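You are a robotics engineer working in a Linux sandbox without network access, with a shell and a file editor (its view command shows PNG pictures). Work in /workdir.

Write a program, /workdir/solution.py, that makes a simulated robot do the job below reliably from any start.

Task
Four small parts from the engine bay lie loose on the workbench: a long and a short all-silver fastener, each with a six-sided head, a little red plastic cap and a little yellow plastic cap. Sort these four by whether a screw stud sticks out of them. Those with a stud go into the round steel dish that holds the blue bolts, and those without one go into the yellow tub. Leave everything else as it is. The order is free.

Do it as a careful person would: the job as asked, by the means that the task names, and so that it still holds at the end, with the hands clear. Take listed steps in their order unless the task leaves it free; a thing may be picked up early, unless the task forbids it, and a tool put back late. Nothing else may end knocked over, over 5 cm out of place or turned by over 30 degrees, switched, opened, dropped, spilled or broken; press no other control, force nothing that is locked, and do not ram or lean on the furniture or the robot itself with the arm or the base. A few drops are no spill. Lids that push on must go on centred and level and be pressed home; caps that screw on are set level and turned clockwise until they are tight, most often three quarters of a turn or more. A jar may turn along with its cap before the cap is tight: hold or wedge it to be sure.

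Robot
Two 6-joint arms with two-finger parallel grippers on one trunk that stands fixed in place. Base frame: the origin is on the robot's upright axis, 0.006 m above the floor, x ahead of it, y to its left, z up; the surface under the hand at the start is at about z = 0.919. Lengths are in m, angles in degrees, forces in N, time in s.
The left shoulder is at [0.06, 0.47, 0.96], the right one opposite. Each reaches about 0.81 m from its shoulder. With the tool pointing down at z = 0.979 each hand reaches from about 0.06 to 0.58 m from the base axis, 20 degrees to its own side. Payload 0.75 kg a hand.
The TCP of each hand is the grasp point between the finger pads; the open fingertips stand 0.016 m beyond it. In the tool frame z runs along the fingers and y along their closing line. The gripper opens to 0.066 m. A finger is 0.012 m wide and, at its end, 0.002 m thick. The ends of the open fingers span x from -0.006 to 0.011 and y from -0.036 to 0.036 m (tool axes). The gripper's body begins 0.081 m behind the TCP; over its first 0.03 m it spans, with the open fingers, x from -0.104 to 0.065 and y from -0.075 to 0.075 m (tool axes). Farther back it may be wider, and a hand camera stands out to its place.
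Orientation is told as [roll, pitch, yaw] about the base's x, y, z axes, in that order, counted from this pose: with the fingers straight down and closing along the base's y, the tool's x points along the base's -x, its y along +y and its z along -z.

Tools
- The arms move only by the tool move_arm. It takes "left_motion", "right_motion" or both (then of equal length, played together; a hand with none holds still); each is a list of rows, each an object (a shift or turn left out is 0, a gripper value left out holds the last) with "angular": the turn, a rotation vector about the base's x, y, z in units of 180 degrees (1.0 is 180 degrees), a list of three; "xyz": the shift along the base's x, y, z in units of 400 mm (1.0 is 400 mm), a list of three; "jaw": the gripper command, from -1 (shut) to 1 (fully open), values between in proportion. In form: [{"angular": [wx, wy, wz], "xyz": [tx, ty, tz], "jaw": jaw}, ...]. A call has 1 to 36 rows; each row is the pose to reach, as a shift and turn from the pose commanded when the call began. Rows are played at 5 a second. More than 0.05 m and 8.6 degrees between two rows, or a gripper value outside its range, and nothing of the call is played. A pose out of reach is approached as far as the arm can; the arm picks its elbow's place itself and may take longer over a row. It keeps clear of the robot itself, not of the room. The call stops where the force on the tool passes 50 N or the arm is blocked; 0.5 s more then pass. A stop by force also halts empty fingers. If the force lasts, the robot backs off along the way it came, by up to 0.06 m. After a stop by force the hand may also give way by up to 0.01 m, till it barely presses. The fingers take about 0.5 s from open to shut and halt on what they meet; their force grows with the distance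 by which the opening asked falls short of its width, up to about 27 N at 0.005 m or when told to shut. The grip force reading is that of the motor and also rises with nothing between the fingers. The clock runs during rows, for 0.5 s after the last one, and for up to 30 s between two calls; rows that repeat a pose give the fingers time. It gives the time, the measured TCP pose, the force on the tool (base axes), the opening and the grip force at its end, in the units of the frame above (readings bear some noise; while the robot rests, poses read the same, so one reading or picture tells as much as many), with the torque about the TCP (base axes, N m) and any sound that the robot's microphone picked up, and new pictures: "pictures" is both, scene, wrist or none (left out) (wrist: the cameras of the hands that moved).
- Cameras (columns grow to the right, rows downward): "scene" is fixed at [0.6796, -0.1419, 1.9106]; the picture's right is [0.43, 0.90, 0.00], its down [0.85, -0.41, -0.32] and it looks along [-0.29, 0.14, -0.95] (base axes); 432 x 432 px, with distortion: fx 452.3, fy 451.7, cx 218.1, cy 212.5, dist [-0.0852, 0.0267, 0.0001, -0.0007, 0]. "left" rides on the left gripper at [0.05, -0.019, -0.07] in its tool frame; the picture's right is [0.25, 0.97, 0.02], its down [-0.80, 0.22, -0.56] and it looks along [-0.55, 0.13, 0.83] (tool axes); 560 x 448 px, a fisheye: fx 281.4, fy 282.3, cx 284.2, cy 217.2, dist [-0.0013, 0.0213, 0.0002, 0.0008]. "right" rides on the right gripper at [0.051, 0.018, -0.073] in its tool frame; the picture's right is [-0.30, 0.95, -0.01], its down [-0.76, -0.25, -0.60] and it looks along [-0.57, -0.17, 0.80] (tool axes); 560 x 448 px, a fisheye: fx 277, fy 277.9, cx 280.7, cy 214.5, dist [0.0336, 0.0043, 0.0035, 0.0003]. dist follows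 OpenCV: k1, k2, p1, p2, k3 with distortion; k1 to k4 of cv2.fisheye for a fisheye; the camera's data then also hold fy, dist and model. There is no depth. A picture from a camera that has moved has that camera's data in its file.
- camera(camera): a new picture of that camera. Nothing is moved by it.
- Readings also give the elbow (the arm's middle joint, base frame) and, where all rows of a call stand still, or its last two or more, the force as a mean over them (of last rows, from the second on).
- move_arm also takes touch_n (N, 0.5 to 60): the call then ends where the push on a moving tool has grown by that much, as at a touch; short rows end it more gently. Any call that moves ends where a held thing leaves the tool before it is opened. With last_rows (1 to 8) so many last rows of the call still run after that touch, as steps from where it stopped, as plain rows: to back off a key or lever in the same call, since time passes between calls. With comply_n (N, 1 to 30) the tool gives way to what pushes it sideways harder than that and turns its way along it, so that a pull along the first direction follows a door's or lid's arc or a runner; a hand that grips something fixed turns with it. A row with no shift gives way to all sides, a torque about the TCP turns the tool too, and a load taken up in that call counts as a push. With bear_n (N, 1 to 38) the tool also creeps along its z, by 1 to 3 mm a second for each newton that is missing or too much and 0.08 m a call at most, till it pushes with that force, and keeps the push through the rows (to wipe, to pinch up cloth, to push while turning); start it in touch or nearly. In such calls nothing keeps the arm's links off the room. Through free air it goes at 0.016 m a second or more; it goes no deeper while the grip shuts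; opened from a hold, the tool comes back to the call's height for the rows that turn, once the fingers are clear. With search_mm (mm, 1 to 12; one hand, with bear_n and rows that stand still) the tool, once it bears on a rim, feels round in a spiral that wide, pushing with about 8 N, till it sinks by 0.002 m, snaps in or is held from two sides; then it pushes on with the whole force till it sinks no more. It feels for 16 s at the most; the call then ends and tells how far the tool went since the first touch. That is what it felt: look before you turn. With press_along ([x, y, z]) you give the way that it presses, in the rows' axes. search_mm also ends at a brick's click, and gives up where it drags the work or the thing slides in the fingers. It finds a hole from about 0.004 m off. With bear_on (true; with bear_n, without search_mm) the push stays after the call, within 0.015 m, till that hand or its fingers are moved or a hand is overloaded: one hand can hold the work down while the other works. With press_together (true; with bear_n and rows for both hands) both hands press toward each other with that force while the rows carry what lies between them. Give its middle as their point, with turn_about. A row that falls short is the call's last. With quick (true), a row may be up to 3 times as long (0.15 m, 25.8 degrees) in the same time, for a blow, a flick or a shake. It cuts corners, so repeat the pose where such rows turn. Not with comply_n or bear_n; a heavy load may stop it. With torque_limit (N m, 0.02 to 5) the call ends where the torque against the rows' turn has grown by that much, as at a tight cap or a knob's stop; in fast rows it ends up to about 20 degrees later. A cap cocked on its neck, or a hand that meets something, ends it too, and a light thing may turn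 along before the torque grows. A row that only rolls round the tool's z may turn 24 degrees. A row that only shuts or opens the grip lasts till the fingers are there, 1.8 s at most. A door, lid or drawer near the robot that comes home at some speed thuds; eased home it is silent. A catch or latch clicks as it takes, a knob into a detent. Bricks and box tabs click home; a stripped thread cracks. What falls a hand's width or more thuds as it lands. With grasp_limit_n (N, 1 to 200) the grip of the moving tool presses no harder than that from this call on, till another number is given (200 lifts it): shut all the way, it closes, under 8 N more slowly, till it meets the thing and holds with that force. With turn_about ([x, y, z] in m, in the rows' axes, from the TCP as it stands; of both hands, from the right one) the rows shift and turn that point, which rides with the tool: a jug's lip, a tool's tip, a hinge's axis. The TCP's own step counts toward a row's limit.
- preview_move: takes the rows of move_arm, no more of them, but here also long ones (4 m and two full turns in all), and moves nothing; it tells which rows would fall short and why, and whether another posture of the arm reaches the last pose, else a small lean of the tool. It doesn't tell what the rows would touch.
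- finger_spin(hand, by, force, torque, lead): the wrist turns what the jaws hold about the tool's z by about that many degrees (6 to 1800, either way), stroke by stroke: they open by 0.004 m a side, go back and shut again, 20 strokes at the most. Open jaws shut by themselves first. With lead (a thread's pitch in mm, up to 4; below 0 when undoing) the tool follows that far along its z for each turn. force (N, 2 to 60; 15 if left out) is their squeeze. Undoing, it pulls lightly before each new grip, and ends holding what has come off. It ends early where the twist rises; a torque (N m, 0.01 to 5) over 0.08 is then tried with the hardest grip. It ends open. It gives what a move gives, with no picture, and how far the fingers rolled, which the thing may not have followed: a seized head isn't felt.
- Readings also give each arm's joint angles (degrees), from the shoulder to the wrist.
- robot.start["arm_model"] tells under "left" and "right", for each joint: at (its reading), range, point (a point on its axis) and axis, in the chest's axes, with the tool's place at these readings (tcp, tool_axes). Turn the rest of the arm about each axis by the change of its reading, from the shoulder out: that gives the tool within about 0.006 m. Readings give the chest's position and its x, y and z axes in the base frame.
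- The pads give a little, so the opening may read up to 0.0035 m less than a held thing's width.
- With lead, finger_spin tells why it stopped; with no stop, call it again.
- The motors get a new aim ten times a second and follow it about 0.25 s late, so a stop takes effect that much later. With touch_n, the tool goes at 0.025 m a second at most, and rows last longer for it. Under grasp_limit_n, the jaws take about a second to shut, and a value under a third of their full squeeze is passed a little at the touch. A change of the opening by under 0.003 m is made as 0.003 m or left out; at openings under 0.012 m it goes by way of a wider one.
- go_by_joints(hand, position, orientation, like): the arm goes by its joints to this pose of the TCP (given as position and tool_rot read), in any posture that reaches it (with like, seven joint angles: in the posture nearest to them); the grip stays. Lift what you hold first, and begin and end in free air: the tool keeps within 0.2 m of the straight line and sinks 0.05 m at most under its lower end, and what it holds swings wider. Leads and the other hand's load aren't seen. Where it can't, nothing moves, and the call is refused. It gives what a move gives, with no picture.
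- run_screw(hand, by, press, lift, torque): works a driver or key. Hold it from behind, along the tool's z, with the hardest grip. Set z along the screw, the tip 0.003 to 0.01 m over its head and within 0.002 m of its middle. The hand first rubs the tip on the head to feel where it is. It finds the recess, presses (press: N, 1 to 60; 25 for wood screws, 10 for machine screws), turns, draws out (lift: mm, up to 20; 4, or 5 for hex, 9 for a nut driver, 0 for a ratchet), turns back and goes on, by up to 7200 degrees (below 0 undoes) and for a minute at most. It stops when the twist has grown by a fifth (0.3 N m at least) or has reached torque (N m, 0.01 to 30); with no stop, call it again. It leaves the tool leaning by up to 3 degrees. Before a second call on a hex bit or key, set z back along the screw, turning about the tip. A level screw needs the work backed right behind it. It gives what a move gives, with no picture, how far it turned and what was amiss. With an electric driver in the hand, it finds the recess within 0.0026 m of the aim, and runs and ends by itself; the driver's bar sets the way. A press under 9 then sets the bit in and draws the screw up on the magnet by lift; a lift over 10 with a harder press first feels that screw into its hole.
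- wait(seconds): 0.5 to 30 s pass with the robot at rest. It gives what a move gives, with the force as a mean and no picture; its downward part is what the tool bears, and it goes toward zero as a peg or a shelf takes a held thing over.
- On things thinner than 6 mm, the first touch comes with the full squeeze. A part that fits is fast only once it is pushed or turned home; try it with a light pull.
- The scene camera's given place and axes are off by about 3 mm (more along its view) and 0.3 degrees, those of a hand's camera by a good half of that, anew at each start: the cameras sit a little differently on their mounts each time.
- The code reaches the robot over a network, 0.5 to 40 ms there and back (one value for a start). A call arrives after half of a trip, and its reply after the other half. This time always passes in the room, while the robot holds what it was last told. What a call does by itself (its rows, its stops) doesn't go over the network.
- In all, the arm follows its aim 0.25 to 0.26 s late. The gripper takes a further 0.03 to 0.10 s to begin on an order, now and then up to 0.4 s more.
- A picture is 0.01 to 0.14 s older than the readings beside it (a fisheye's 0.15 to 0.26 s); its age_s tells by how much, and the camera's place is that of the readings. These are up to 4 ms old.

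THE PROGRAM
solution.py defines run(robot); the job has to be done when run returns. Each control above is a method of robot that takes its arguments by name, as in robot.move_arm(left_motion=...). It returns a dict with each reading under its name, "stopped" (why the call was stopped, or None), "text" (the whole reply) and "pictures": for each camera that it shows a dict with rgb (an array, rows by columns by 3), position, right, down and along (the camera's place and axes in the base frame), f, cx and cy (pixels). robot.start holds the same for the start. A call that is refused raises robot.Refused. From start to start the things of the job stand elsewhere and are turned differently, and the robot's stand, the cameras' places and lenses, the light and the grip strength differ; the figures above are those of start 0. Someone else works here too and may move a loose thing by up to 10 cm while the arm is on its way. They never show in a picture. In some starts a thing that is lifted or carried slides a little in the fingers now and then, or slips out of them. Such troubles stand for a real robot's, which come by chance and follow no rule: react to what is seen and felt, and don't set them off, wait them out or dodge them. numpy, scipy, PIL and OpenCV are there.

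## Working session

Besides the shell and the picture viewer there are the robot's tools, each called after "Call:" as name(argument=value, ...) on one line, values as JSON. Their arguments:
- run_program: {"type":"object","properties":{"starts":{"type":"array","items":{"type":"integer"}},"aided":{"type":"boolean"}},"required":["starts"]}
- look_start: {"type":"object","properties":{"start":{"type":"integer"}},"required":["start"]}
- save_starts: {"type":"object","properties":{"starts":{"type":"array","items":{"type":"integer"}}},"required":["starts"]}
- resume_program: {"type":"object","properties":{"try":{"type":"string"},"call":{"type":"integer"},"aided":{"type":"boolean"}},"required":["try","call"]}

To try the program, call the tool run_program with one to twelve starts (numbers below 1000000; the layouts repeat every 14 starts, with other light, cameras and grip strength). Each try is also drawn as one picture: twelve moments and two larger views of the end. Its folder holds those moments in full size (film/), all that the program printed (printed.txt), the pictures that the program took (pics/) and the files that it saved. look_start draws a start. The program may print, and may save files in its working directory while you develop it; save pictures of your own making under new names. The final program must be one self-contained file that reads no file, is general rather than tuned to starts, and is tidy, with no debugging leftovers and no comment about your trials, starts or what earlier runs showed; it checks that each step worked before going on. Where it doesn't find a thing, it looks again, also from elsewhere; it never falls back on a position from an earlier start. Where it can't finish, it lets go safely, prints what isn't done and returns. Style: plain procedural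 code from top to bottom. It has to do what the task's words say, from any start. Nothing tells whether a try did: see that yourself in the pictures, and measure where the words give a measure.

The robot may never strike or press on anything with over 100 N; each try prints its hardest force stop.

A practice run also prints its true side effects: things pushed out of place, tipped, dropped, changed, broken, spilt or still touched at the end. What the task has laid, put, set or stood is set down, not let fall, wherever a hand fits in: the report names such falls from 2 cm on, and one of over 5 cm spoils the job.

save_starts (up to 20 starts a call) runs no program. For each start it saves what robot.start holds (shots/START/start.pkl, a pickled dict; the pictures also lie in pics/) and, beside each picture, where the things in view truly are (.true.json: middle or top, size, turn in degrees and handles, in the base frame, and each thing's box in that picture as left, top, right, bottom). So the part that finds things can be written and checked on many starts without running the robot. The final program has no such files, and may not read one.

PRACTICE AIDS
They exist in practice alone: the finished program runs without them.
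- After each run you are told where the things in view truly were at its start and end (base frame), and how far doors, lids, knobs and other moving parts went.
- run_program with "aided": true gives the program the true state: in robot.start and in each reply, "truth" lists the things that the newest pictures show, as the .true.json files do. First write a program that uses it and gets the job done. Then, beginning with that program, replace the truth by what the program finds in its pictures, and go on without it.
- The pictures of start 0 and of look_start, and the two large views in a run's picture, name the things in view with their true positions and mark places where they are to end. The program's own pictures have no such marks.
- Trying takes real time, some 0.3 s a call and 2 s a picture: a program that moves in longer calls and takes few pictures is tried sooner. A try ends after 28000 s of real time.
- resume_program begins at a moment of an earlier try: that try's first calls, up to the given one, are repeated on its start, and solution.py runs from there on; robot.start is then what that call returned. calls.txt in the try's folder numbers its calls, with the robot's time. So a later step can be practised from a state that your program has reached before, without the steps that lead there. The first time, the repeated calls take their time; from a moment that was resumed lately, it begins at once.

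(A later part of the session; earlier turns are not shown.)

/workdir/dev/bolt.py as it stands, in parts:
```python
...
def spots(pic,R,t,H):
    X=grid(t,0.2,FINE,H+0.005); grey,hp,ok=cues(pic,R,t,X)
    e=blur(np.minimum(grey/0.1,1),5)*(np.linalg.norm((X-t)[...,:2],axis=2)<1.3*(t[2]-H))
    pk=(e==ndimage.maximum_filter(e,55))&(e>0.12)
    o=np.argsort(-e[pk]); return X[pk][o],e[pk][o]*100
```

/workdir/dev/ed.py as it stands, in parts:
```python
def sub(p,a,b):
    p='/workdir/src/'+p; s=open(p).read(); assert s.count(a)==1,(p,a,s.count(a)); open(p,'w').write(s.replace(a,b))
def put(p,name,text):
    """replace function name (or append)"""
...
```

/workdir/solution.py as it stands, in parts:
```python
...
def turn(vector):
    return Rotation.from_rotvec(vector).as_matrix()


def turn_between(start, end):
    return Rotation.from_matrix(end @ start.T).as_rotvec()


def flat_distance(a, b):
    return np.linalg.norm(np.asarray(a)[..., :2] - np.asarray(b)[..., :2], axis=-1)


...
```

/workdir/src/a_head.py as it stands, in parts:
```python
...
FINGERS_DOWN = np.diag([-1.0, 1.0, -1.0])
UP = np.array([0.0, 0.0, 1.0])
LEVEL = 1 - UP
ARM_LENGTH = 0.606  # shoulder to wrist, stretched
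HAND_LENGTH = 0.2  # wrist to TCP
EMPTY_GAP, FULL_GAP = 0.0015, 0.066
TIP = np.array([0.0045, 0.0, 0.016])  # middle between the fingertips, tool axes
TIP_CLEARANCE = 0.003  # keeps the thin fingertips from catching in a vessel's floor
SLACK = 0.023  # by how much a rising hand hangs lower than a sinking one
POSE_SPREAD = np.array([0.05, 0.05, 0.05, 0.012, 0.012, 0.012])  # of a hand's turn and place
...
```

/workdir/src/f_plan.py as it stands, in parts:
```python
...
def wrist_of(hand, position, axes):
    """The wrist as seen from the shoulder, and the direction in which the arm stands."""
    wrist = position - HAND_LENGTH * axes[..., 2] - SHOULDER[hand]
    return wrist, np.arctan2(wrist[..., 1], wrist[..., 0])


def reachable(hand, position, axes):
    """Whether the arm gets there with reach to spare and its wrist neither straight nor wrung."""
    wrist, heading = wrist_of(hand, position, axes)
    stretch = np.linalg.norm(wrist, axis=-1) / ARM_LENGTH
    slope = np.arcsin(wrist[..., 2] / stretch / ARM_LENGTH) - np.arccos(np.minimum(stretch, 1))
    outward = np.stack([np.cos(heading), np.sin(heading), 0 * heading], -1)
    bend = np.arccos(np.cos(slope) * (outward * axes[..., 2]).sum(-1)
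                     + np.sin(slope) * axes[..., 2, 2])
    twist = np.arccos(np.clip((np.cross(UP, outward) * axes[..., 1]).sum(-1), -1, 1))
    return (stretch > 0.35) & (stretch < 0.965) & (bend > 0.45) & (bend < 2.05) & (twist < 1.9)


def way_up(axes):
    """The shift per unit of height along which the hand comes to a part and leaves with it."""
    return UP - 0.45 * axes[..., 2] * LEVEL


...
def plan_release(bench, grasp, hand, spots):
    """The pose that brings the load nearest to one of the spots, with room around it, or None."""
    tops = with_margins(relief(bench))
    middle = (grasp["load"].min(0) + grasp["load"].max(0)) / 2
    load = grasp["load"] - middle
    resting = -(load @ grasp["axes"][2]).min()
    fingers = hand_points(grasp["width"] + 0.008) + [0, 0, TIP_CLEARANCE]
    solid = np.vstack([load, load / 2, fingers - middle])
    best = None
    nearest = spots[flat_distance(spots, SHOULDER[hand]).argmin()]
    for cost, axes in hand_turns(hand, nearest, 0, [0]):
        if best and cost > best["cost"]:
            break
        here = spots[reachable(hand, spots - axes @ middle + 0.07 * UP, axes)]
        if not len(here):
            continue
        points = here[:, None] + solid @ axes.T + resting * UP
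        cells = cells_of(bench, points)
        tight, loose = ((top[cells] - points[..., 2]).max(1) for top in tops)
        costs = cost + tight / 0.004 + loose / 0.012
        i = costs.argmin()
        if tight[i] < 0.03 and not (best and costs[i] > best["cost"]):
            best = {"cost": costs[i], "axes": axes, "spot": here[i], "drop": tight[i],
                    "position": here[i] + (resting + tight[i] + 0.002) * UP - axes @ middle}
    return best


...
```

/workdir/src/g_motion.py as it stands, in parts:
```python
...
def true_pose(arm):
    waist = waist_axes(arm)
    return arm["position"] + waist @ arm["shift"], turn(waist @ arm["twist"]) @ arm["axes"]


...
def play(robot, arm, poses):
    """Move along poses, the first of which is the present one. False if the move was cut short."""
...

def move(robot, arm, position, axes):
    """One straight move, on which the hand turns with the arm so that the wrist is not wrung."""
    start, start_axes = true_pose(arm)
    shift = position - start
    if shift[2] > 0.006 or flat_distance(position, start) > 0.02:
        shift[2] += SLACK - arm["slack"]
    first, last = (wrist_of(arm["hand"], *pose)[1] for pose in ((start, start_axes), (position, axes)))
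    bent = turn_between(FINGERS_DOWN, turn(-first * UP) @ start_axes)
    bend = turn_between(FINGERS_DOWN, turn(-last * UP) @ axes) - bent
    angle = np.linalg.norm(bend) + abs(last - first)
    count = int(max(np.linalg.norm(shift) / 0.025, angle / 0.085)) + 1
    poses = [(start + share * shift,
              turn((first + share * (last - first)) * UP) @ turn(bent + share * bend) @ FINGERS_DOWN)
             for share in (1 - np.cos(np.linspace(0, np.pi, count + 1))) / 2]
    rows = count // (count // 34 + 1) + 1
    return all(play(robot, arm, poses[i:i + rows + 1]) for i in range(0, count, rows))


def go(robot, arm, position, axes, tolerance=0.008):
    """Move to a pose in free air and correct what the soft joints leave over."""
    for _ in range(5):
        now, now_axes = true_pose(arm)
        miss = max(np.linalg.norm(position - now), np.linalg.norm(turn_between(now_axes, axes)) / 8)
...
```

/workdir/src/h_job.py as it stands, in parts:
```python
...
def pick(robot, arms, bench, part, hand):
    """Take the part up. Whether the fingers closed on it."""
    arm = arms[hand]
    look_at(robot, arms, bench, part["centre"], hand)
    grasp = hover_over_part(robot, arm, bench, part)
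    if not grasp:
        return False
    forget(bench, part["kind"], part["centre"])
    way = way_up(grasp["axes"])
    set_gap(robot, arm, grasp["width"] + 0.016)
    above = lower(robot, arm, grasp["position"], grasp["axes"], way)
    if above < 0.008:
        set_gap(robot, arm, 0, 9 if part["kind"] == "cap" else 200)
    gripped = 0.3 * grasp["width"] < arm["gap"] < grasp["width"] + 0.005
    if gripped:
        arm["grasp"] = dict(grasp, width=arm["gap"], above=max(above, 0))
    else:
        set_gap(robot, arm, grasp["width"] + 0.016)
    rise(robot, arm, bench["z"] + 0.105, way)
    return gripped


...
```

```bash
cd /workdir && cat src/b_pictures.py src/c_locate.py src/d_shapes.py
```

```text
# ---------------------------------------------------------------- pictures

def turn(vector):
    return Rotation.from_rotvec(vector).as_matrix()


def turn_between(start, end):
    return Rotation.from_matrix(end @ start.T).as_rotvec()


def flat_distance(a, b):
    return np.linalg.norm(np.asarray(a)[..., :2] - np.asarray(b)[..., :2], axis=-1)


def blur(image, sigma):
    return cv2.GaussianBlur(image.astype(np.float32), (0, 0), sigma)


def disc(radius):
    return cv2.getStructuringElement(cv2.MORPH_ELLIPSE, (2 * radius + 1, 2 * radius + 1))


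def grow(mask, radius):
    return cv2.dilate(mask.astype(np.uint8), disc(radius)) > 0


def shrink(mask, radius):
    return ~grow(~mask, radius)


def peak(scores):
    return np.unravel_index(scores.argmax(), scores.shape)


def sharpest(contrast, lengths, widths):
    """The lengths near the given ones with the most contrast, taken over ever smaller widths."""
    for width in widths:
        simplex = np.vstack([lengths, lengths + 0.002 * np.eye(len(lengths))])
        lengths = optimize.minimize(lambda x, w: -contrast(x, w), lengths, (width,), "Nelder-Mead",
                                    options={"initial_simplex": simplex}).x
    return lengths


def unclipped(rgb):
    """The picture with its overexposed channels filled in as they would be on wood."""
    clipped = rgb > 250
    sound = rgb[blur(rgb, 1.5).max(2) < 245]
    wood = np.median(sound[sound[:, 1] >= np.percentile(sound[:, 1], 85)], axis=0)
    return np.where(clipped, np.maximum(rgb, rgb[..., 2:] * wood / wood[2]), rgb).astype(np.float32)


def as_view(picture):
    axes = np.array([picture["right"], picture["down"], picture["along"]]).T
    return dict(picture, axes=Rotation.from_matrix(axes).as_matrix(),
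                position=np.array(picture["position"]), rgb=unclipped(picture["rgb"]),
                free=np.ones(picture["rgb"].shape[:2], bool))


def project(view, points):
    x, y, z = np.moveaxis((points - view["position"]) @ view["axes"], -1, 0)
    k = view["dist"]
    if view["model"] == "fisheye":
        radius = np.hypot(x, y) + 1e-12
        angle = np.arctan2(radius, z)
        gain = angle * np.polyval([k[3], k[2], k[1], k[0], 1], angle ** 2) / radius
        u, v = x * gain, y * gain
    else:
        x, y = x / z, y / z
        square = x * x + y * y
        gain = np.polyval([k[4], k[1], k[0], 1], square)
        u = x * gain + 2 * k[2] * x * y + k[3] * (square + 2 * x * x)
        v = y * gain + 2 * k[3] * x * y + k[2] * (square + 2 * y * y)
    return np.stack([view["f"] * u + view["cx"], view["fy"] * v + view["cy"]], -1)


def project_down(view, points, z):
    """Where on the level z the points appear to lie."""
    rays = points - view["position"]
    return view["position"] + rays * (z - view["position"][2]) / rays[..., 2:]


def sample(view, image, points):
    """The image's values where a 2-D array of points appears in the view; 0 outside of it."""
    pixels = project(view, points).astype(np.float32)
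    return cv2.remap(image.astype(np.float32, copy=False), pixels, None, cv2.INTER_LINEAR)


def level_grid(centre, half, step, z):
    nx, ny = np.round(np.broadcast_to(half, 2) / step).astype(int)
    x, y = np.mgrid[-nx:nx + 1, -ny:ny + 1] * step
    return np.dstack([x + centre[0], y + centre[1], np.full(x.shape, z)])


def tones(rgb):
    """Lightness, redness and yellowness as logarithms, counted from those of the wood."""
    red, green, blue = np.moveaxis(np.log(rgb + 4), -1, 0)
    values = np.stack([(red + green + blue) / 3, red - green, green - blue])
    bright = values[0] >= np.percentile(values[0], 85) - 0.5
    return values - np.median(values[:, bright], axis=1)[:, None, None]


def colours(view):
    """Masks of the picture by colour."""
    light, redness, yellowness = tones(blur(view["rgb"], 0.8))
    return {"wood": (light > -0.8) & (abs(redness) < 0.14) & (abs(yellowness) < 0.24),
            "red": (redness > 0.3) & (yellowness < 0.5 * redness),
            "yellow": (yellowness > 0.3) & (redness < 0.25) & (redness > -0.4),
            "steel": redness + yellowness + 0.3 * np.minimum(light, 0) < -0.25,
            "blue": redness + yellowness < -0.55}

# ---------------------------------------------------------------- the hand's true place

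def wood_texture(view, clear=True):
    wood = np.pad(shrink(colours(view)["wood"] & clear, 2)[3:-3, 3:-3], 3)
    light = tones(blur(view["rgb"], 1.0 if view["model"] == "fisheye" else 0.1))[0]
    return np.dstack([light, wood]).astype(np.float32)


def flat_grain(view, texture, grid):
    """The wood's grain at even contrast as it lies on the grid, and where it is seen."""
    light, wood = np.moveaxis(sample(view, texture, grid), -1, 0)
    steep = flat_distance(grid, view["position"]) < 2.6 * (view["position"][2] - grid[..., 2])
    seen = (wood > 0.99) & steep
    fine, wide = (blur(light * seen, sigma) / (blur(seen, sigma) + 1e-6) for sigma in (0.8, 3))
    grain = (fine - wide) * seen
    contrast = np.sqrt(blur(grain ** 2, 5) / (blur(seen, 5) + 1e-3))
    usual = np.median(contrast[seen]) if seen.any() else 1
    return grain / (contrast + usual + 1e-6), seen


def map_bench(scene, z):
    grid = level_grid((0.5, 0), (0.7, 1.0), MAP_STEP, z)
    grain, seen = flat_grain(scene, wood_texture(scene), grid)
    return {"z": z, "grid": grid, "grain": grain, "seen": seen}


def cells_of(bench, points):
    cells = np.round((points[..., :2] - bench["grid"][0, 0, :2]) / MAP_STEP).astype(int)
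    return cells[..., 0], cells[..., 1]


def map_around(bench, place, cells):
    i, j = cells_of(bench, place)
    window = np.s_[max(i - cells, 0):i + cells, max(j - cells, 0):j + cells]
    return bench["grid"][window], bench["grain"][window], bench["seen"][window]


def grain_shift(points, eye):
    """By how many map cells points of the bench shift for a turn and shift of the camera."""
    x, y, z = (points - eye).T
    a, b, one = x / z, y / z, np.ones(len(points))
    rows = [[-a * b * z, z + a * x, -y, one, 0 * one, -a],
            [-z - b * y, a * b * z, x, 0 * one, one, -b]]
    return np.moveaxis(np.array(rows), -1, 0) / MAP_STEP


def nudged(view, change):
    return dict(view, axes=turn(change[:3]) @ view["axes"], position=view["position"] + change[3:])


def align_patches(bench, view, texture, reach):
    """The view at the pose on which most patches of grain agree."""
    grid, mapped, known = map_around(bench, view["position"], 170)
    grain, seen = flat_grain(view, texture, grid)
    half, rim = 12, 12 + reach
    usable = cv2.blur((seen & known).astype(np.float32), (2 * half, 2 * half)) > 0.5
    cells = np.argwhere(usable[rim:-rim:10, rim:-rim:10]) * 10 + rim
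    if len(cells) < 6:
        return view
    fits = np.array([cv2.matchTemplate(mapped[i - rim:i + rim, j - rim:j + rim],
                                       grain[i - half:i + half, j - half:j + half], cv2.TM_CCORR)
                     for i, j in cells])
    shifts = np.array([peak(fit) for fit in fits]) - reach
    effect = grain_shift(grid[tuple(cells.T)], view["position"])
    triples = np.random.default_rng(0).integers(0, len(cells), (3000, 3))
    a = effect[triples].reshape(-1, 6, 6)
    changes = np.linalg.solve(a.swapaxes(1, 2) @ a + np.diag(POSE_SPREAD ** -2),
                              a.swapaxes(1, 2) @ shifts[triples].reshape(-1, 6, 1))[..., 0]
    expected = np.round(np.einsum("nij,hj->ihn", effect, changes)).astype(int)
    i, j = np.clip(expected + reach + 1, 0, 2 * reach + 2)
    fits = np.pad(ndimage.maximum_filter(fits, (1, 2, 3)), ((0, 0), (1, 1), (1, 1)))
    return nudged(view, changes[fits[np.arange(len(cells)), i, j].sum(1).argmax()])


def align_pixels(bench, view, texture):
    """The view at the nearby pose where its grain fits the map best, and their correlation."""
    cells = int(np.clip(2.4 * (view["position"][2] - bench["z"]) / MAP_STEP, 40, 150))
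    grid, mapped, known = map_around(bench, view["position"], cells)
    for _ in range(25):
        grain, seen = flat_grain(view, texture, grid)
        use = shrink(seen & known, 1)
        if use.sum() < 1500:
            return view, 0.0
        error = (grain - mapped)[use]
        power = blur(grain ** 2, 6) * blur(mapped ** 2 * seen, 6)
        likeness = (blur(grain * mapped, 6) / np.sqrt(power + 1e-6))[use]
        weight = np.clip(likeness, 0.05, 1) ** 2 / (1 + (error / 0.6) ** 2)
        slope = np.dstack(np.gradient((grain + mapped) / 2))[use]
        effect = np.einsum("ni,nij->jn", slope, grain_shift(grid[use], view["position"]))
        change = np.linalg.solve(effect * weight @ effect.T + np.diag(POSE_SPREAD ** -2),
                                 effect * weight @ error)
        view = nudged(view, change)
        if abs(change / POSE_SPREAD).max() < 0.003:
            break
    return view, np.corrcoef(grain[use], mapped[use])[0, 1]


def align(bench, view, clear=True):
    texture = wood_texture(view, clear)
    for reach in (24, 10):
        view = align_patches(bench, view, texture, reach)
    return align_pixels(bench, view, texture)


def find_bench_height(scene, views):
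    """The height at which the grain that the hands see fits that of the scene picture."""
    lowest = min(view["position"][2] for view in views)
    best = [(0.0, 0.0)] * len(views)
    for z in lowest - np.arange(0.17, 0.45, 0.03):
        bench = map_bench(scene, z)
        for index, view in enumerate(views):
            aligned, quality = align(bench, view)
            eye = scene["position"][2]
            stretch = (eye - view["position"][2]) / (eye - aligned["position"][2])
            best[index] = max(best[index], (quality, eye - (eye - z) * stretch))
    heights = [z for quality, z in best if quality > 0.45]
    return float(np.mean(heights)) if heights else None


def find_front_edge(scene, z):
    """The bench's front edge, x = offset + slope * y: the last long step from dark to light."""
    grid = level_grid((0.34, 0), (0.22, 0.3), MAP_STEP, z)
    light = tones(scene["rgb"])[0]
    lines = []
    for slope in np.arange(-0.3, 0.3, 0.005):
        strip = sample(scene, light, grid + slope * grid[..., 1:2] * [1, 0, 0])
        step = np.clip(strip[2:] - strip[:-2], -0.12, 0.12).mean(1)
        rise = (strip[2:] - strip[:-2]).mean(1)
        lines += zip(step, rise, grid[1:-1, 0, 0], itertools.repeat(slope))
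    lines = np.array(lines)
    lines = lines[lines[:, 0] > 0.7 * lines[:, 0].max()]
    lines = lines[lines[:, 2] > lines[:, 2].max() - 0.01]
    return lines[lines[:, 1].argmax(), 2:]


def inside_edge(bench, points):
    offset, slope = bench["edge"]
    return points[..., 0] - offset - slope * points[..., 1]



# ---------------------------------------------------------------- shapes

def circle(count):
    angle = np.linspace(0, 2 * np.pi, count, endpoint=False)
    return np.stack([np.cos(angle), np.sin(angle), 0 * angle], -1)


def finger_sections(gap):
    """Outlines of both fingers at steps from their ends upward, in tool axes."""
    depth = np.arange(0, 0.095, 0.004)[:, None]
    x = TIP[0] + 0.005 * np.array([-1, 0, 1, 1, 0, -1]) + depth * [-0.19, 0, 0.38, 0.2, 0, -0.3]
    y = gap / 2 + np.minimum(0.002 + 0.49 * depth, 0.04) * [0, 0, 0, 1, 1, 1]
    return np.array([np.dstack([x, side * y, TIP[2] - depth + 0 * x]) for side in (1, -1)])


def hand_points(gap):
    """Points of the fingers and of the undersides of camera, rail and mount, in tool axes."""
    pieces = (finger_sections(gap), level_grid((0.05, 0), (0.015, 0.035), 0.0075, -0.06),
              level_grid((0, 0), (0.05, 0.075), 0.0125, -0.081),
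              level_grid((-0.08, 0), (0.025, 0.035), 0.0125, -0.081))
    return np.vstack([piece.reshape(-1, 3) for piece in pieces])


def bolt_body(length, yaw, slim=1.0):
    """End rings of the shank, flange and head, about the spot of the bench under the flange.

    The yaw points from the head to the tip. With slim under 1 only the upper sides are kept.
    """
    radius = np.interp(length, BOLT_LENGTHS, FLANGE_RADII)
    shank = length - radius
    along, side, top = (turn(yaw * UP) @ turn([0, np.arctan(0.56 * radius / shank), 0])).T
    ring = slim * circle(16) @ [side, top, along] + (1 - slim) * UP
    pieces = (((0, shank), 0.43), ((-0.13 * radius, 0), 1.0), ((-radius, 0), 0.77))
    return np.array([[radius * UP + end * along + width * radius * ring for end in ends]
                     for ends, width in pieces])


def part_points(bench, part):
    """Points on the outline of a part, and the point at which to grip it."""
    foot = np.r_[part["centre"], bench["z"]]
    if part["kind"] == "bolt":
        body = bolt_body(part["length"], part["yaw"])
        return foot + body.reshape(-1, 3), foot + body[1:].reshape(-1, 3).mean(0)
    radius = part["radius"]
    body = np.vstack([0.85 * circle(24), circle(24) + CAP_HEIGHT * UP])
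    return foot + radius * body, foot + radius * 0.9 * CAP_HEIGHT * UP


def vessel_points(bench, vessel):
    rim = vessel["radius"] * circle(40)
    body = np.vstack([vessel["foot"] * rim, rim + vessel["height"] * UP])
    return body + np.r_[vessel["centre"], bench["z"]]


def hull_mask(shape, groups):
    """A mask with the convex hull of each group of pixels (column, row) filled."""
    mask = np.zeros(shape[:2], np.uint8)
    for pixels in groups:
        hull = cv2.convexHull(np.round(pixels.reshape(-1, 2) * 16).astype(np.int32))
        cv2.fillConvexPoly(mask, hull, 1, shift=4)
    return mask > 0


def free_sight(view, arm):
    """Where a hand's picture lies within the lens and is not hidden by the fingers or their load."""
    def pixels(points):
        return project(view, points @ arm["axes"].T + arm["position"])

    rows, columns = np.indices(view["rgb"].shape[:2])
    free = np.hypot(columns - view["cx"], rows - view["cy"]) < 1.02 * view["f"]
    slices = [finger[i:i + 2] for finger in pixels(finger_sections(arm["gap"]))
              for i in range(len(finger))]
    dark = tones(blur(view["rgb"], 1.0))[0] < -0.3
    free &= ~(grow(hull_mask(free.shape, slices), 12) & grow(dark, 2))
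    if arm["grasp"]:
        free &= ~grow(hull_mask(free.shape, [pixels(arm["grasp"]["load"])]), 16)
    return free


def finger_offset(view, arm):
    """How clearly the fingertips show, and where (tool axes) from the place they should have."""
    step = np.linspace(0.1, 1, 10)[:, None]
    edges = TIP + np.vstack([[-0.005, 0, 0] + step * [-0.0038, 0, -0.02],
                             [0.005, 0, 0] + step * [0.0025, 0, -0.0067],
                             [-0.0033, 0, 0] + step * [0.006, 0, 0]])
    edges = np.array([edges + [0, side * (arm["gap"] / 2 + 0.0005), 0] for side in (1, -1)])
    outward = np.repeat([[-1, 0, 0.19], [1, 0, 0.38], [0, 0, 1]], len(step), axis=0)
    light = blur(np.minimum(np.exp(tones(view["rgb"])[0]), 0.8), 0.8)

    def contrast(offset, width):
        outer, inner = (sample(view, light, (edges + offset + way) @ arm["axes"].T + arm["position"])
                        for way in (width * outward, -width * outward))
        return np.mean(outer - inner)

    offset = sharpest(contrast, np.zeros(3), (0.004, 0.0015, 0.0006))
    return contrast(offset, 0.0006) * (np.linalg.norm(offset) < 0.009), offset
```

```bash
cd /workdir && cat src/e_things.py; cat dev/trace.py dev/rep.py dev/ed.py; ls; ls runs 2>/dev/null | tail -5
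```

```text
# ---------------------------------------------------------------- vessels and parts in pictures

def ring_mean(image, inner, outer):
    """For each map cell the image's mean over a ring around it."""
    radius = np.linalg.norm(level_grid((0, 0), outer + MAP_STEP, MAP_STEP, 0), axis=2)
    ring = np.clip(np.minimum(radius - inner, outer - radius) / MAP_STEP + 0.5, 0, 1)
    return cv2.filter2D(image.astype(np.float32), -1, ring / ring.sum())


def spot_vessel(bench, view, name):
    """The vessel as one picture shows it: a yellow disc, or a steel one with blue in it."""
    shape = VESSEL[name]
    grid = level_grid((0.5, 0), (0.36, 0.76), MAP_STEP, bench["z"] + shape["height"])
    masks = colours(view)
    body = sample(view, masks["yellow" if name == "tub" else "steel"] & view["free"], grid)
    blue = sample(view, masks["blue"], grid)
    around = body * (inside_edge(bench, grid) > 0.005)
    found, best = None, 0.55
    for radius in np.arange(*shape["radii"], MAP_STEP):
        score = ring_mean(body, radius - 0.007, radius) - ring_mean(around, radius, radius + 0.007)
        score *= inside_edge(bench, grid) > 0.3 * radius
        if name == "tub":
            score *= ring_mean(body, 0, radius) > 0.6
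        else:
            score *= abs(ring_mean(blue, 0, 0.65 * radius) - 0.33) < 0.32
        if score.max() > best:
            best = score.max()
            found = dict(shape, name=name, centre=grid[peak(score)][:2], radius=radius,
                         measured=False, content=np.zeros((0, 2)), laid=np.zeros((0, 2)))
    return found


def rim_contrast(view, centres, radius, width, hidden=0.15):
    """How clearly the picture changes across level circles, with a set value for hidden pieces."""
    inner, outer = (np.reshape(centres, (-1, 1, 3)) + size * circle(90)
                    for size in (radius - width, radius + width))
    ratio = (sample(view, view["rgb"], outer) + 10) / (sample(view, view["rgb"], inner) + 10)
    step = np.linalg.norm(np.log(ratio), axis=2)
    seen = sample(view, view["free"], outer) * sample(view, view["free"], inner) > 0.99
    return np.where(seen, step / (step + 0.5), hidden).mean(1)


def measure_vessel(bench, views, vessel):
    """Fit the place, radius and height of the vessel's rim to all the pictures."""
    def contrast(rim, width):
        centre = [rim[0], rim[1], bench["z"] + rim[3]]
        odd = rim[3] / vessel["height"] - 1
        return sum(rim_contrast(view, centre, rim[2], width)[0] for view in views) - odd ** 2 / 4

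    rims = [np.r_[vessel["centre"], vessel["radius"], vessel["height"] * factor]
            for factor in np.arange(0.7, 1.35, 0.04)]
    rim = sharpest(contrast, max(rims, key=lambda rim: contrast(rim, 0.003)), (0.003, 0.001))
    vessel.update(centre=rim[:2], radius=rim[2], height=rim[3], measured=True)


def track_vessel(bench, view, vessel):
    """Follow the vessel to where a hand's picture shows its rim clearly and from close by."""
    centre = np.r_[vessel["centre"], bench["z"] + vessel["height"]]
    for half, step in ((0.12, 0.005), (0.005, 0.0005)):
        centres = level_grid(centre, half, step, centre[2]).reshape(-1, 3)
        contrast = rim_contrast(view, centres, vessel["radius"], 0.0015 + step / 2)
        centre = centres[contrast.argmax()]
    inside = centre + np.multiply.outer(np.arange(0.002, vessel["radius"], 0.002), circle(90))
    marked = sample(view, colours(view)[vessel["mark"]] & view["free"], inside).mean()
    if contrast.max() > 0.37 and marked > 0.03 and flat_distance(centre, view["position"]) < 0.22:
        vessel["centre"] = centre[:2]


def rim_in_place(bench, view, vessel):
    """Whether the pieces of the rim that are not hidden show where they should be."""
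    centres = level_grid(vessel["centre"], 0.003, 0.001, bench["z"] + vessel["height"])
    return rim_contrast(view, centres, vessel["radius"], 0.003, hidden=0.38).max() > 0.38


def note_content(bench, view, vessel):
    """Enter where things lie in the vessel. Gives the area of those that were not there before.

    Floor and wall are smooth or edged one way only, while a part has edges in all directions.
    """
    grid = level_grid(vessel["centre"], vessel["radius"], FINE_STEP, bench["z"] + 0.014)
    over_rim = project_down(view, grid, bench["z"] + vessel["height"])
    seen = shrink((sample(view, view["free"], grid) > 0.99)
                  & (flat_distance(over_rim, vessel["centre"]) < vessel["radius"]), 6)
    seen &= flat_distance(grid, vessel["centre"]) < (vessel["foot"] + 0.03) * vessel["radius"]
    light = np.log(blur(sample(view, view["rgb"][..., :2].mean(2), grid), 1.2) + 15)
    down, across = np.gradient(light)
    edges = (down + 1j * across) ** 2
    edges /= abs(edges) + 0.025 ** 2
    corners = blur(abs(edges), 5) - np.hypot(blur(edges.real, 5), blur(edges.imag, 5))
    masks = colours(view)
    blue, red = (shrink(sample(view, masks[name], grid) > 0.5, 2) for name in ("blue", "red"))
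    other = shrink(ndimage.binary_fill_holes((corners > 0.22) & ~grow(blue, 10) & seen), 3)
    other = grow(other & ~grow(blue, 10) | red, 3) & seen
    offsets = grid[..., :2] - vessel["centre"]
    known = np.zeros_like(seen)
    known[tuple(np.round((vessel["content"] - offsets[0, 0]) / FINE_STEP).astype(int).T)] = True
    vessel["content"] = offsets[np.where(seen, other | grow(blue, 2), known)]
    return (other & ~grow(known, 2)).sum() * FINE_STEP ** 2


def blobs(mask, least_area, most_area):
    """Masks of the connected patches of a fine grid with an area between the limits."""
    _, labels, stats, _ = cv2.connectedComponentsWithStats(mask.astype(np.uint8))
    areas = stats[1:, cv2.CC_STAT_AREA] * FINE_STEP ** 2
    return (labels == i + 1 for i in np.flatnonzero((areas > least_area) & (areas < most_area)))


def open_view(bench, view):
    """Where a picture is free and shows no vessel."""
    outlines = [project(view, vessel_points(bench, vessel)) for vessel in bench["vessels"].values()
                if (np.r_[vessel["centre"], bench["z"]] - view["position"]) @ view["axes"][:, 2] > 0.05]
    return view["free"] & ~grow(hull_mask(view["free"].shape, outlines), 3)


def fine_grid(view, z):
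    """A fine grid over as much of the bench as the view shows well."""
    if view["model"] == "fisheye":
        return level_grid(view["position"], 0.25, FINE_STEP, z)
    return level_grid((0.48, 0), (0.32, 0.62), FINE_STEP, z)


def find_caps(bench, view, clear):
    """Compact red and yellow things of a cap's size that the picture shows whole on the wood."""
    eye = view["position"]
    grid = fine_grid(view, bench["z"] + 0.011)
    hidden = grow(sample(view, clear, grid) < 0.5, 2)
    masks = colours(view)
    not_wood = sample(view, ~masks["wood"] & clear, grid)
    caps = []
    for colour in ("red", "yellow"):
        coloured = sample(view, masks[colour] & clear, grid) > 0.5
        for blob in blobs(ndimage.binary_fill_holes(coloured), 0.00017, 0.0013):
            points = grid[blob]
            centre = points.mean(0)
            slant = flat_distance(centre, eye) / (eye - centre)[2]
            narrow, long = 2 * np.sqrt(np.linalg.eigvalsh(np.cov(points[:, :2].T)))
            filled = len(points) * FINE_STEP ** 2 / (np.pi * narrow * long)
            whole = (blob & hidden).sum() < 0.03 * len(points)
            if whole and filled > 0.9 and 0.007 < narrow < 0.018 and long < 1.7 * narrow:
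                crowded = not_wood[grow(blob, 14) & ~grow(blob, 8)].mean()
                caps.append({"kind": "cap", "centre": centre[:2], "yaw": 0.0,
                             "radius": max(narrow - 0.0008, long - 0.002 - 0.004 * slant),
                             "score": filled - 0.05 * slant - 0.3 * crowded})
    return caps


def bolt_outline(body, level, sights):
    """What the body hides, along any of the sights, of a fine grid this high over the bench."""
    cells = [(body[..., :2] - (body[..., 2:] - level) * sight[:2] / sight[2]) / FINE_STEP + 55
             for sight in sights]
    return blur(hull_mask((111, 111), np.vstack(cells)[..., ::-1]), 1.0)


def best_of(parts):
    return max(parts, key=lambda part: part["score"], default=None)


def fit_bolt(cues, centre, level, sights):
    """The bolt, with its size and pose, that covers the cues best: each an image, slim and share."""
    def placed(length, yaw):
        score = 0
        for cue, slim, share in cues:
            outline = bolt_outline(bolt_body(length, yaw, slim), level, sights)
            overlap = cv2.matchTemplate(cue, outline, cv2.TM_CCORR)
            score = score + share * overlap / (np.linalg.norm(cue) * np.linalg.norm(outline) + 10)
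        shift = (np.array(peak(score)) - len(score) // 2) * FINE_STEP
        return {"kind": "bolt", "centre": centre + shift, "yaw": yaw, "length": length,
                "score": score.max()}

    bolt = best_of(placed(length, yaw) for length in (0.023, 0.036)
                   for yaw in np.radians(np.arange(0, 360, 12)))
    bolt = best_of(placed(length, bolt["yaw"]) for length in np.arange(0.02, 0.043, 0.002))
    return best_of(placed(bolt["length"], bolt["yaw"] + step) for step in np.linspace(-0.1, 0.1, 5))


def bolts_in(bench, views, grid, patches, hidden, cues):
    """The best bolt for each of the patches of a fine grid that lies whole on the bench."""
    bolts = []
    for blob in blobs(patches, 0.00004, 0.0011):
        i, j = np.round(np.argwhere(blob).mean(0)).astype(int)
        whole = not (blob & hidden).any() and min(i, j, *np.subtract(blob.shape, (i, j))) > 75
        if whole and inside_edge(bench, grid[blob]).max() > 0.006:
            window = np.s_[i - 75:i + 76, j - 75:j + 76]
            near = grow(blob[window], 18)
            local = [(np.float32(cue[window] * near), slim, share) for cue, slim, share in cues]
            sights = [grid[i, j] - view["position"] for view in views]
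            bolts.append(fit_bolt(local, grid[i, j, :2], grid[i, j, 2] - bench["z"], sights))
    return bolts


def coloured_in(view, grid):
    masks = colours(view)
    return sample(view, masks["red"] | masks["yellow"] | masks["blue"], grid) > 0.5


def above_usual(image, ground, span):
    """The image less its local median over the ground; span is the range that its values take."""
    image = image - np.median(image[ground])
    levels = np.clip(image * ground / span * 255 + 128, 0, 255).astype(np.uint8)
    return image - (cv2.medianBlur(levels, 61) / 255 - 0.5) * span


def find_bolts(bench, view, clear):
    """Bolts in a picture: bare steel is greyer than the wood and has sharper edges."""
    eye = view["position"]
    grid = fine_grid(view, bench["z"] + 0.005)
    rgb = sample(view, view["rgb"], grid)
    coloured = coloured_in(view, grid)
    hidden = sample(view, clear, grid) < 0.5
    plain = ~grow(hidden | coloured, 2)
    ground = plain & (inside_edge(bench, grid) > 0)
    if ground.sum() < 5000:
        return []
    light = tones(rgb)[0]
    plain &= ~grow(shrink(above_usual(light, ground, 3.0) < -0.55, 3), 5)
    tint = above_usual(tones(blur(rgb, 0.8))[1:].sum(0), ground, 1.0)
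    grey = np.clip((-tint - 0.01) / 0.1, 0, 1) * (ground & plain)
    detail = abs(blur(light, 0.6) - blur(light, 1.3))
    detail = blur(np.clip(detail / (np.median(detail[ground]) + 0.001) / 4 - 0.4, 0, 1), 1) * plain
    steel = grow(shrink(grow((grey > 0.45) & (blur(detail, 3) > 0.1), 2), 4), 2)
    hidden = grow(hidden | shrink(coloured, 1), 4)
    return bolts_in(bench, [view], grid, steel, hidden, [(grey, 0.75, 0.6), (detail, 1.0, 0.4)])


def find_raised_bolts(bench, views):
    """Bolts in pictures from several sides, in which they shift against the wood and its stains."""
    grid = fine_grid(views[0], bench["z"])
    clear = np.all([(sample(view, open_view(bench, view), grid) > 0.5)
                    & ~shrink(coloured_in(view, grid), 1) for view in views], axis=0)
    clear &= inside_edge(bench, grid) > 0
    if clear.sum() < 5000:
        return []
    lights = [np.log(sample(view, view["rgb"][..., 2], grid) + 15) for view in views]
    lights = np.dstack([blur(light, 0.7) - blur(light, 2.0) for light in lights])
    change = np.maximum(lights.max(2) - cv2.dilate(lights, disc(1)).min(2),
                        cv2.erode(lights, disc(1)).max(2) - lights.min(2))
    raised = blur(np.clip((change - 2 * np.median(change[clear]) - 0.01) / 0.02, 0, 1), 1.0)
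    patches = blur(raised, 3) > 0.45
    bolts = bolts_in(bench, views, grid, patches, grow(~clear, 4), [(raised, 1.0, 1.0)])
    return [dict(bolt, by_parallax=True) for bolt in bolts]


def lies_at(part, kind, place):
    return part["kind"] == kind and flat_distance(part["centre"], place) < 0.03


def sighting(bench, kind, place):
    """The known part of this kind that lies at the place, or None."""
    return best_of(part for part in bench["parts"] if lies_at(part, kind, place))


def forget(bench, kind, place):
    bench["parts"] = [part for part in bench["parts"] if not lies_at(part, kind, place)]


def in_plain_sight(bench, view, clear, place):
    around = level_grid(place, 0.03, 0.005, bench["z"] + 0.005)
    close = np.linalg.norm(around - view["position"], axis=2).max() < 0.25
    return close and sample(view, clear, around).min() > 0.5


def enter_parts(bench, parts, views):
    """Add parts to the known ones, with less trust in doubtful places and views."""
    for part in sorted(parts, key=lambda part: part["score"]):
        failures = sum(flat_distance(place, part["centre"]) < 0.02 for place in bench["failures"])
        doubts = [view.get("doubt", 0) for view in views]
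        part["score"] -= max(bench["doubt"][cells_of(bench, part["centre"])], *doubts)
        part["score"] -= 0.05 * failures
        if part["score"] > HINT:
            forget(bench, part["kind"], part["centre"])
            bench["parts"].append(part)


def note_parts(bench, view):
    """Enter the parts that the picture shows on the bench, and drop those that are gone."""
    clear = open_view(bench, view)
    bench["parts"] = [part for part in bench["parts"]
                      if not in_plain_sight(bench, view, clear, part["centre"])]
    enter_parts(bench, find_caps(bench, view, clear) + find_bolts(bench, view, clear), [view])



# ======== practice wrapper
import pickle as _pk, time as _tm, traceback as _tb
_LOG=[]; _TR=[]; _ST={'clock':0,'truth':{}}
np.set_printoptions(precision=1,suppress=True,linewidth=200)
def _t(*a): _TR.append(f"[{_ST['clock']:6.1f} #{_ST.get('n',0)}] "+' '.join(str(x) for x in a))
class _Robot:
    def __init__(s,r): s.r=r; s.start=r.start; s.Refused=r.Refused
    def __getattr__(s,k):
        def f(**kw):
            r=getattr(s.r,k)(**kw); _ST['n']=_ST.get('n',0)+1; _ST['clock']=r.get('clock',_ST['clock'])
            if k=='camera':
                _ST['reply']=r
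                for t in r.get('truth',[]) or []:
                    o=_ST['truth'].get(t['name']); _ST['truth'][t['name']]=t
                    if o and 'blue' not in t['name'] and 'centre' in t and np.linalg.norm(np.subtract(o['centre'],t['centre']))>0.004: _t('  TRUTH moved',t['name'],o['centre'],'->',t['centre'],'tilt',t.get('tilt'))
            if k=='move_arm':
                ex=[l for l in r['text'].split('\n') if l and not l.startswith(('left','right','clock','chest','stops so far'))]
                if ex or r['stopped']: _t('  !!',r['stopped'],ex)
            return r
        return f
def _pt(p): return None if p is None else f"{p['kind']} {p['centre']*1000} yaw {np.degrees(p['yaw']):.0f} size {1000*p.get('length',p.get('radius')):.1f} sc {p['score']:.2f}"
def _ax(a): return Rotation.from_matrix(a@FINGERS_DOWN).as_euler('ZYX',degrees=True).round()
def _wrap(name,after):
    if name not in globals(): return
    f=globals()[name]
    def g(*a,**k):
        t0=_tm.process_time(); r=f(*a,**k); _ST['dt']=_tm.process_time()-t0; after(r,*a,**k); return r
    globals()[name]=g
def _small(v): return dict(v,rgb=v['rgb'].clip(0,255).astype(np.uint8)) if v['model']=='fisheye' else v
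def _state(b): return dict(vessels={k:dict(v) for k,v in b.get('vessels',{}).items()},z=b['z'],truth=dict(_ST['truth']),n=_ST.get('n'))
def _a_look(v,robot,arm,b):
    _LOG.append(dict(view=_small(v),arm=dict(arm),q=_ST['q'],by=_tb.extract_stack()[-4].name+'/'+_tb.extract_stack()[-3].name,**_state(b))); _t('look',len(_LOG)-1,arm['hand'],'at',(true_pose(arm)[0]-b['z']*UP)*1000,f"q {_ST['q']:.2f}",'shift',arm['shift']*1000,'twist',np.degrees(arm['twist']),'gap',arm['gap'],{k:str(x['centre']*1000) for k,x in b['vessels'].items()},f"{_ST['dt']:.1f}s"); _t('  known',[_pt(p) for p in b['parts']])
_wrap('align',lambda r,*a:_ST.update(q=r[1]))
_wrap('look',_a_look)
_wrap('survey',lambda v,r,a,b:(_LOG.append(dict(view=b['scene'],by='scene',**_state(b))),_t('scene',len(_LOG)-1,{k:v['centre']*1000 for k,v in b['vessels'].items()})))
_wrap('move',lambda r,robot,arm,p,R:_t('    move',arm['hand'],p*1000,_ax(R),'miss',(true_pose(arm)[0]-p)*1000,np.degrees(turn_between(R,true_pose(arm)[1])),f"slack {arm['slack']*1000:.0f} gap",arm['gap']))
_wrap('go',lambda r,*a,**k:r or _t('  GO FAILED'))
_wrap('lower',lambda r,*a,**k:_t('lower miss',round(r*1000,1)))
_wrap('set_gap',lambda r,robot,arm,g,*a,**k:_t('  gap asked',round(g*1000,1),'got',arm['gap']*1000))
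_wrap('note_content',lambda r,b,v,x:_t('  content',x['name'],'new mm2',round(r*1e6)))
_wrap('plan_grasp',lambda r,b,p,h,*a,**k:_t('  grasp',h,_pt(p),r and f"cost {r['cost']:.2f} {_ax(r['axes'])} width {r['width']*1000:.1f}",f"{_ST['dt']:.1f}s"))
_wrap('plan_release',lambda r,b,g,h,*a,**k:_t('  release',h,r and f"cost {r['cost']:.2f} {_ax(r['axes'])} spot {r['spot']*1000} drop {r.get('drop',0)*1000:.1f}",f"{_ST['dt']:.1f}s"))
_wrap('measure_vessel',lambda _,b,v,r:_t('  vessel',(r['name'],r['centre']*1000,round(r['radius']*1000,1),round(r['height']*1000,1))))
_wrap('choose_way',lambda r,*a:_t('WAY',r))
_wrap('pick',lambda r,*a,**k:_t('PICK',bool(r)))
_wrap('put_in_vessel',lambda r,*a,**k:_t('PUT'))
_wrap('put_on_bench',lambda r,*a,**k:_t('RELAY'))
_wrap('search',lambda r,*a,**k:_t('SEARCH',_pt(r)))
_run=run
def run(robot):
    for t in robot.start.get('truth',[]) or []: _ST['truth'][t['name']]=t
    try: _run(_Robot(robot))
    except Exception: _t(_tb.format_exc()); print(_tb.format_exc()[-600:])
    open('trace.txt','w').write('\n'.join(_TR)+'\n'); _pk.dump(_LOG,open('views.pkl','wb'))
    print('calls',_ST.get('n'),'looks',len(_LOG),'clock',_ST['clock'],'picks',''.join('+' if 'True' in l else '-' for l in _TR if 'PICK' in l),'relays',sum('RELAY' in l for l in _TR),'stops',sum('!!' in l for l in _TR))
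"""short digest of runs: rep.py 009"""
import sys,glob,re
for run in sum([sorted(glob.glob(f'/workdir/runs/{a}*'),key=lambda r:int(r.split('start')[-1])) for a in sys.argv[1:]],[]):
    try: T=open(run+'/trace.txt').read().split('\n')
    except Exception: continue
    o=[]; g=r=m=None; qs=[]
    for l in T:
        if ' look ' in l: qs.append(float(re.search(r' q (\S+)',l)[1]))
        if '  grasp' in l and 'cost' in l: g=re.search(r'grasp (.)\w+ (\w+) .* sc (\S+) cost (\S+)',l).groups()
        if '  release' in l and 'cost' in l: r=re.search(r'cost (\S+) .* drop (\S+)',l).groups()
        if 'lower miss' in l: m=re.sub(' +',' ',l.split('miss')[1])
        if 'PICK' in l: o.append(f"\n   {l[-5:].strip()} {g and ' '.join(g)}{m}"); r=m=None
        if ('PUT' in l or 'RELAY' in l): o.append(f"{l.split()[-1]} {r and ' '.join(r)}{m}")
        if 'content' in l and o and o[-1].startswith('PUT'): o.append('new '+l.split()[-1])
        if ('!!' in l and '!! None' not in l) or 'GO FAILED' in l: o.append(l[:60])
    print(run.split('/')[-1],'q',sorted(qs)[:3],*o)
def sub(p,a,b):
    p='/workdir/src/'+p; s=open(p).read(); assert s.count(a)==1,(p,a,s.count(a)); open(p,'w').write(s.replace(a,b))
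def put(p,name,text):
    """replace function name (or append)"""
    import re
    p='/workdir/src/'+p; s=open(p).read(); m=re.search(rf'^def {name}\(.*?(?=^\S|\Z)',s,re.S|re.M)
    text=text.strip('\n')
    if m: s=s[:m.start()]+(text+'\n\n\n' if text else '')+s[m.end():]
    else: s=s.rstrip('\n')+'\n\n\n'+text
    open(p,'w').write(s.rstrip('\n')+'\n\n')
dev
pics
runs
shots
solution.py
src
start0
013_start36
014_start37
014_start9
015_start39
015_start6
```

```bash
cd /workdir && grep -n -B14 -A14 "GO FAILED" runs/015_start6/trace.txt | cut -c1-220 | head -70
```

```text
178-[ 170.2 #121]   gap asked 0 got 18.3
179-[ 171.8 #122]     move right [ 521.7 -336.1 1020.9] [-72.  42.   0.] miss [ 1.   1.2 -2.4] [-0.   3.2 -0.1] slack 23 gap 0.0183
180-[ 171.8 #122] PICK True
181-[ 177.7 #123]     move right [ 451.  -103.2 1030.9] [43. -6. -0.] miss [ 1.4  2.2 -3. ] [-3.2  5.4  3.3] slack 23 gap 0.0183
182-[ 178.8 #125]   TRUTH moved long flange bolt [0.522, -0.315, 0.93] -> [0.455, -0.089, 1.04] tilt 35
183-[ 178.8 #125] look 21 right at [454.6 -98.6 116.9] q 0.88 shift [ 4.6  4.  -6.7] twist [-2.2  0.4 -1.3] gap 0.0183 {'dish': '[457.9 -95.3]', 'tub': '[ 476.8 -491.8]'} 0.5s
184-[ 178.8 #125]   known ['bolt [ 669.  -326.9] yaw 297 size 26.0 sc 0.82']
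185-[ 178.8 #125]   content dish new mm2 0
186-[ 178.8 #125]   release right cost 3.04 [-45.  30.   0.] spot [437.9 -71.3 920.9] drop 4.7 1.1s
187-[ 182.0 #126]     move right [ 429.2  -75.5 1025.9] [-45.  30.   0.] miss [ 19.9 -23.7  26.4] [  0.9 -33.8  78.9] slack 0 gap 0.0183
188-[ 183.1 #127]     move right [ 429.2  -75.5 1025.9] [-45.  30.   0.] miss [ 17.3 -23.7  25.8] [  0.7 -32.7  76.5] slack 0 gap 0.0183
189-[ 184.3 #128]     move right [ 429.2  -75.5 1025.9] [-45.  30.   0.] miss [ 15.2 -24.   25. ] [  0.8 -31.6  74.5] slack 0 gap 0.0183
190-[ 185.4 #129]     move right [ 429.2  -75.5 1025.9] [-45.  30.   0.] miss [ 14.1 -23.3  24.6] [  0.3 -31.   71.2] slack 0 gap 0.0183
191-[ 186.8 #130]     move right [ 429.2  -75.5 1025.9] [-45.  30.   0.] miss [  9.7 -23.5  24. ] [  0.2 -28.5  65.1] slack 0 gap 0.0183
192:[ 186.8 #130]   GO FAILED
193-[ 187.8 #132]   TRUTH moved long flange bolt [0.455, -0.089, 1.04] -> [0.445, -0.091, 1.056] tilt 30
194-[ 187.8 #132] look 22 right at [438.6 -99.2 133.6] q 0.87 shift [ 4.1  3.9 -7.1] twist [-2.3  0.5 -1.4] gap 0.0181 {'dish': '[459.4 -95.3]', 'tub': '[ 476.8 -491.8]'} 0.5s
195-[ 187.8 #132]   known ['bolt [ 669.  -326.9] yaw 297 size 26.0 sc 0.82']
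196-[ 189.9 #133]     move right [ 451.  -103.2 1030.9] [43. -6. -0.] miss [  3.6   0.5 -21.6] [-2.   2.8 -0.4] slack 22 gap 0.0181
197-[ 190.9 #135]   TRUTH moved long flange bolt [0.445, -0.091, 1.056] -> [0.456, -0.092, 1.017] tilt 37
198-[ 190.9 #135] look 23 right at [ 455.6 -102.5   93.8] q 0.87 shift [ 5.   3.5 -6.6] twist [-2.3  0.3 -0.9] gap 0.0181 {'dish': '[458.9 -94.3]', 'tub': '[ 476.8 -491.8]'} 0.6s
199-[ 190.9 #135]   known ['bolt [ 669.  -326.9] yaw 297 size 26.0 sc 0.82']
200-[ 190.9 #135]   content dish new mm2 0
201-[ 190.9 #135]   release right cost 3.08 [-45.  24.   0.] spot [434.9 -94.3 920.9] drop 5.9 1.2s
202-[ 197.1 #136]     move right [ 425.9  -98.2 1025.9] [-45.  24.   0.] miss [-0.4  1.3  2. ] [-4.8 -3.  -0.3] slack 21 gap 0.0181
203-[ 198.0 #137]     move right [ 425.9  -98.2 1025.9] [-45.  24.   0.] miss [ 0.8  0.1 -0.7] [-0.2  0.  -0.6] slack 22 gap 0.0181
204-[ 199.1 #139]   TRUTH moved long flange bolt [0.456, -0.092, 1.017] -> [0.439, -0.105, 1.024] tilt 11
205-[ 199.1 #139] look 24 right at [425.6 -99.3 106.4] q 0.86 shift [ 3.4  2.9 -9.6] twist [-2.6  1.1 -0.3] gap 0.0181 {'dish': '[458.9 -94.3]', 'tub': '[ 476.8 -491.8]'} 0.5s
206-[ 199.1 #139]   known ['bolt [ 669.  -326.9] yaw 297 size 26.0 sc 0.82']
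```

```bash
cd /workdir/dev && python3 - <<'E'
from ed import *
sub('a_head.py','''ARM_LENGTH = 0.606  # shoulder to wrist, stretched
''','''ARM_LENGTH = 0.606  # shoulder to wrist, stretched
REACH = 0.585  # the same, with a reserve for the soft joints
''')
sub('a_head.py','''SLACK = 0.023''','''TRAVEL = 0.105  # height over the bench at which the TCP passes over things
SLACK = 0.023''')
sub('f_plan.py','''    return (stretch > 0.35) & (stretch < 0.965) & (bend > 0.45) & (bend < 2.05) & (twist < 1.9)
''','''    in_reach = (stretch > 0.35) & (stretch < REACH / ARM_LENGTH)
    return in_reach & (bend > 0.45) & (bend < 2.05) & (twist < 1.9)


def drawn_in(hand, position, axes, reach=REACH):
    """The position, drawn level toward the shoulder until the wrist is within reach."""
    wrist = wrist_of(hand, position, axes)[0]
    allowed = np.sqrt(reach ** 2 - wrist[2] ** 2) / np.linalg.norm(wrist[:2])
    return position - max(1 - allowed, 0) * wrist * LEVEL
''')
sub('f_plan.py','''        here = spots[reachable(hand, spots - axes @ middle + 0.07 * UP, axes)]
''','''        here = spots[reachable(hand, aloft(bench, spots - axes @ middle), axes)]
''')
sub('f_plan.py','''def way_up(axes):''','''def aloft(bench, position):
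    return position * LEVEL + (bench["z"] + TRAVEL) * UP


def way_up(axes):''')
put('g_motion.py','move','''
def move(robot, arm, position, axes):
    """One straight move, on which the hand turns with the arm so that the wrist is not wrung."""
    hand = arm["hand"]
    start, start_axes = true_pose(arm)
    shift = position - start
    if shift[2] > 0.006 or flat_distance(position, start) > 0.02:
        shift[2] += SLACK - arm["slack"]
    wrists, (first, last) = wrist_of(hand, start + [0 * shift, shift], np.array([start_axes, axes]))
    reach = max(REACH, *np.linalg.norm(wrists, axis=1))
    bent = turn_between(FINGERS_DOWN, turn(-first * UP) @ start_axes)
    bend = turn_between(FINGERS_DOWN, turn(-last * UP) @ axes) - bent
    angle = np.linalg.norm(bend) + abs(last - first)
    count = int(max(np.linalg.norm(shift) / 0.025, angle / 0.085)) + 1
    poses = []
    for share in (1 - np.cos(np.linspace(0, np.pi, count + 1))) / 2:
        heading = first + share * (last - first)
        turned = turn(heading * UP) @ turn(bent + share * bend) @ FINGERS_DOWN
        poses.append((drawn_in(hand, start + share * shift, turned, reach), turned))
    rows = count // (count // 34 + 1) + 1
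    return all(play(robot, arm, poses[i:i + rows + 1]) for i in range(0, count, rows))
''')
put('g_motion.py','rise','''
def rise(robot, arm, bench, way=UP):
    """Bring the TCP up to the height at which it may travel."""
    position, axes = true_pose(arm)
    height = bench["z"] + TRAVEL - position[2]
    if height > 0.012:
        go(robot, arm, drawn_in(arm["hand"], position + height * way, axes, REACH + 0.006), axes)
''')
import re
for f in ('g_motion.py','h_job.py'):
    p='/workdir/src/'+f; s=open(p).read()
    s=re.sub(r'rise\(robot, arm, bench\["z"\] \+ 0\.10?5?','rise(robot, arm, bench',s)
    s=re.sub(r'release\["position"\] \* LEVEL \+ \(bench\["z"\] \+ 0\.11?\) \* UP','aloft(bench, release["position"])',s)
    open(p,'w').write(s)
E
cd /workdir; grep -n "rise(\|aloft(" src/*.py; dev/build.sh dev/trace.py; python3 -c "import solution"; diff <(cat src/*.py dev/trace.py) solution.py && echo same
```

```text
src/f_plan.py:30:def aloft(bench, position):
src/f_plan.py:151:        here = spots[reachable(hand, aloft(bench, spots - axes @ middle), axes)]
src/g_motion.py:109:def rise(robot, arm, bench, way=UP):
src/g_motion.py:121:        rise(robot, arm, bench)
src/g_motion.py:190:    rise(robot, arm, bench)
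src/h_job.py:133:    rise(robot, arm, bench, way)
src/h_job.py:150:    rise(robot, arm, bench)
src/h_job.py:166:        go(robot, arm, aloft(bench, release["position"]), release["axes"])
src/h_job.py:177:    go(robot, arm, aloft(bench, release["position"]), release["axes"])
same
```

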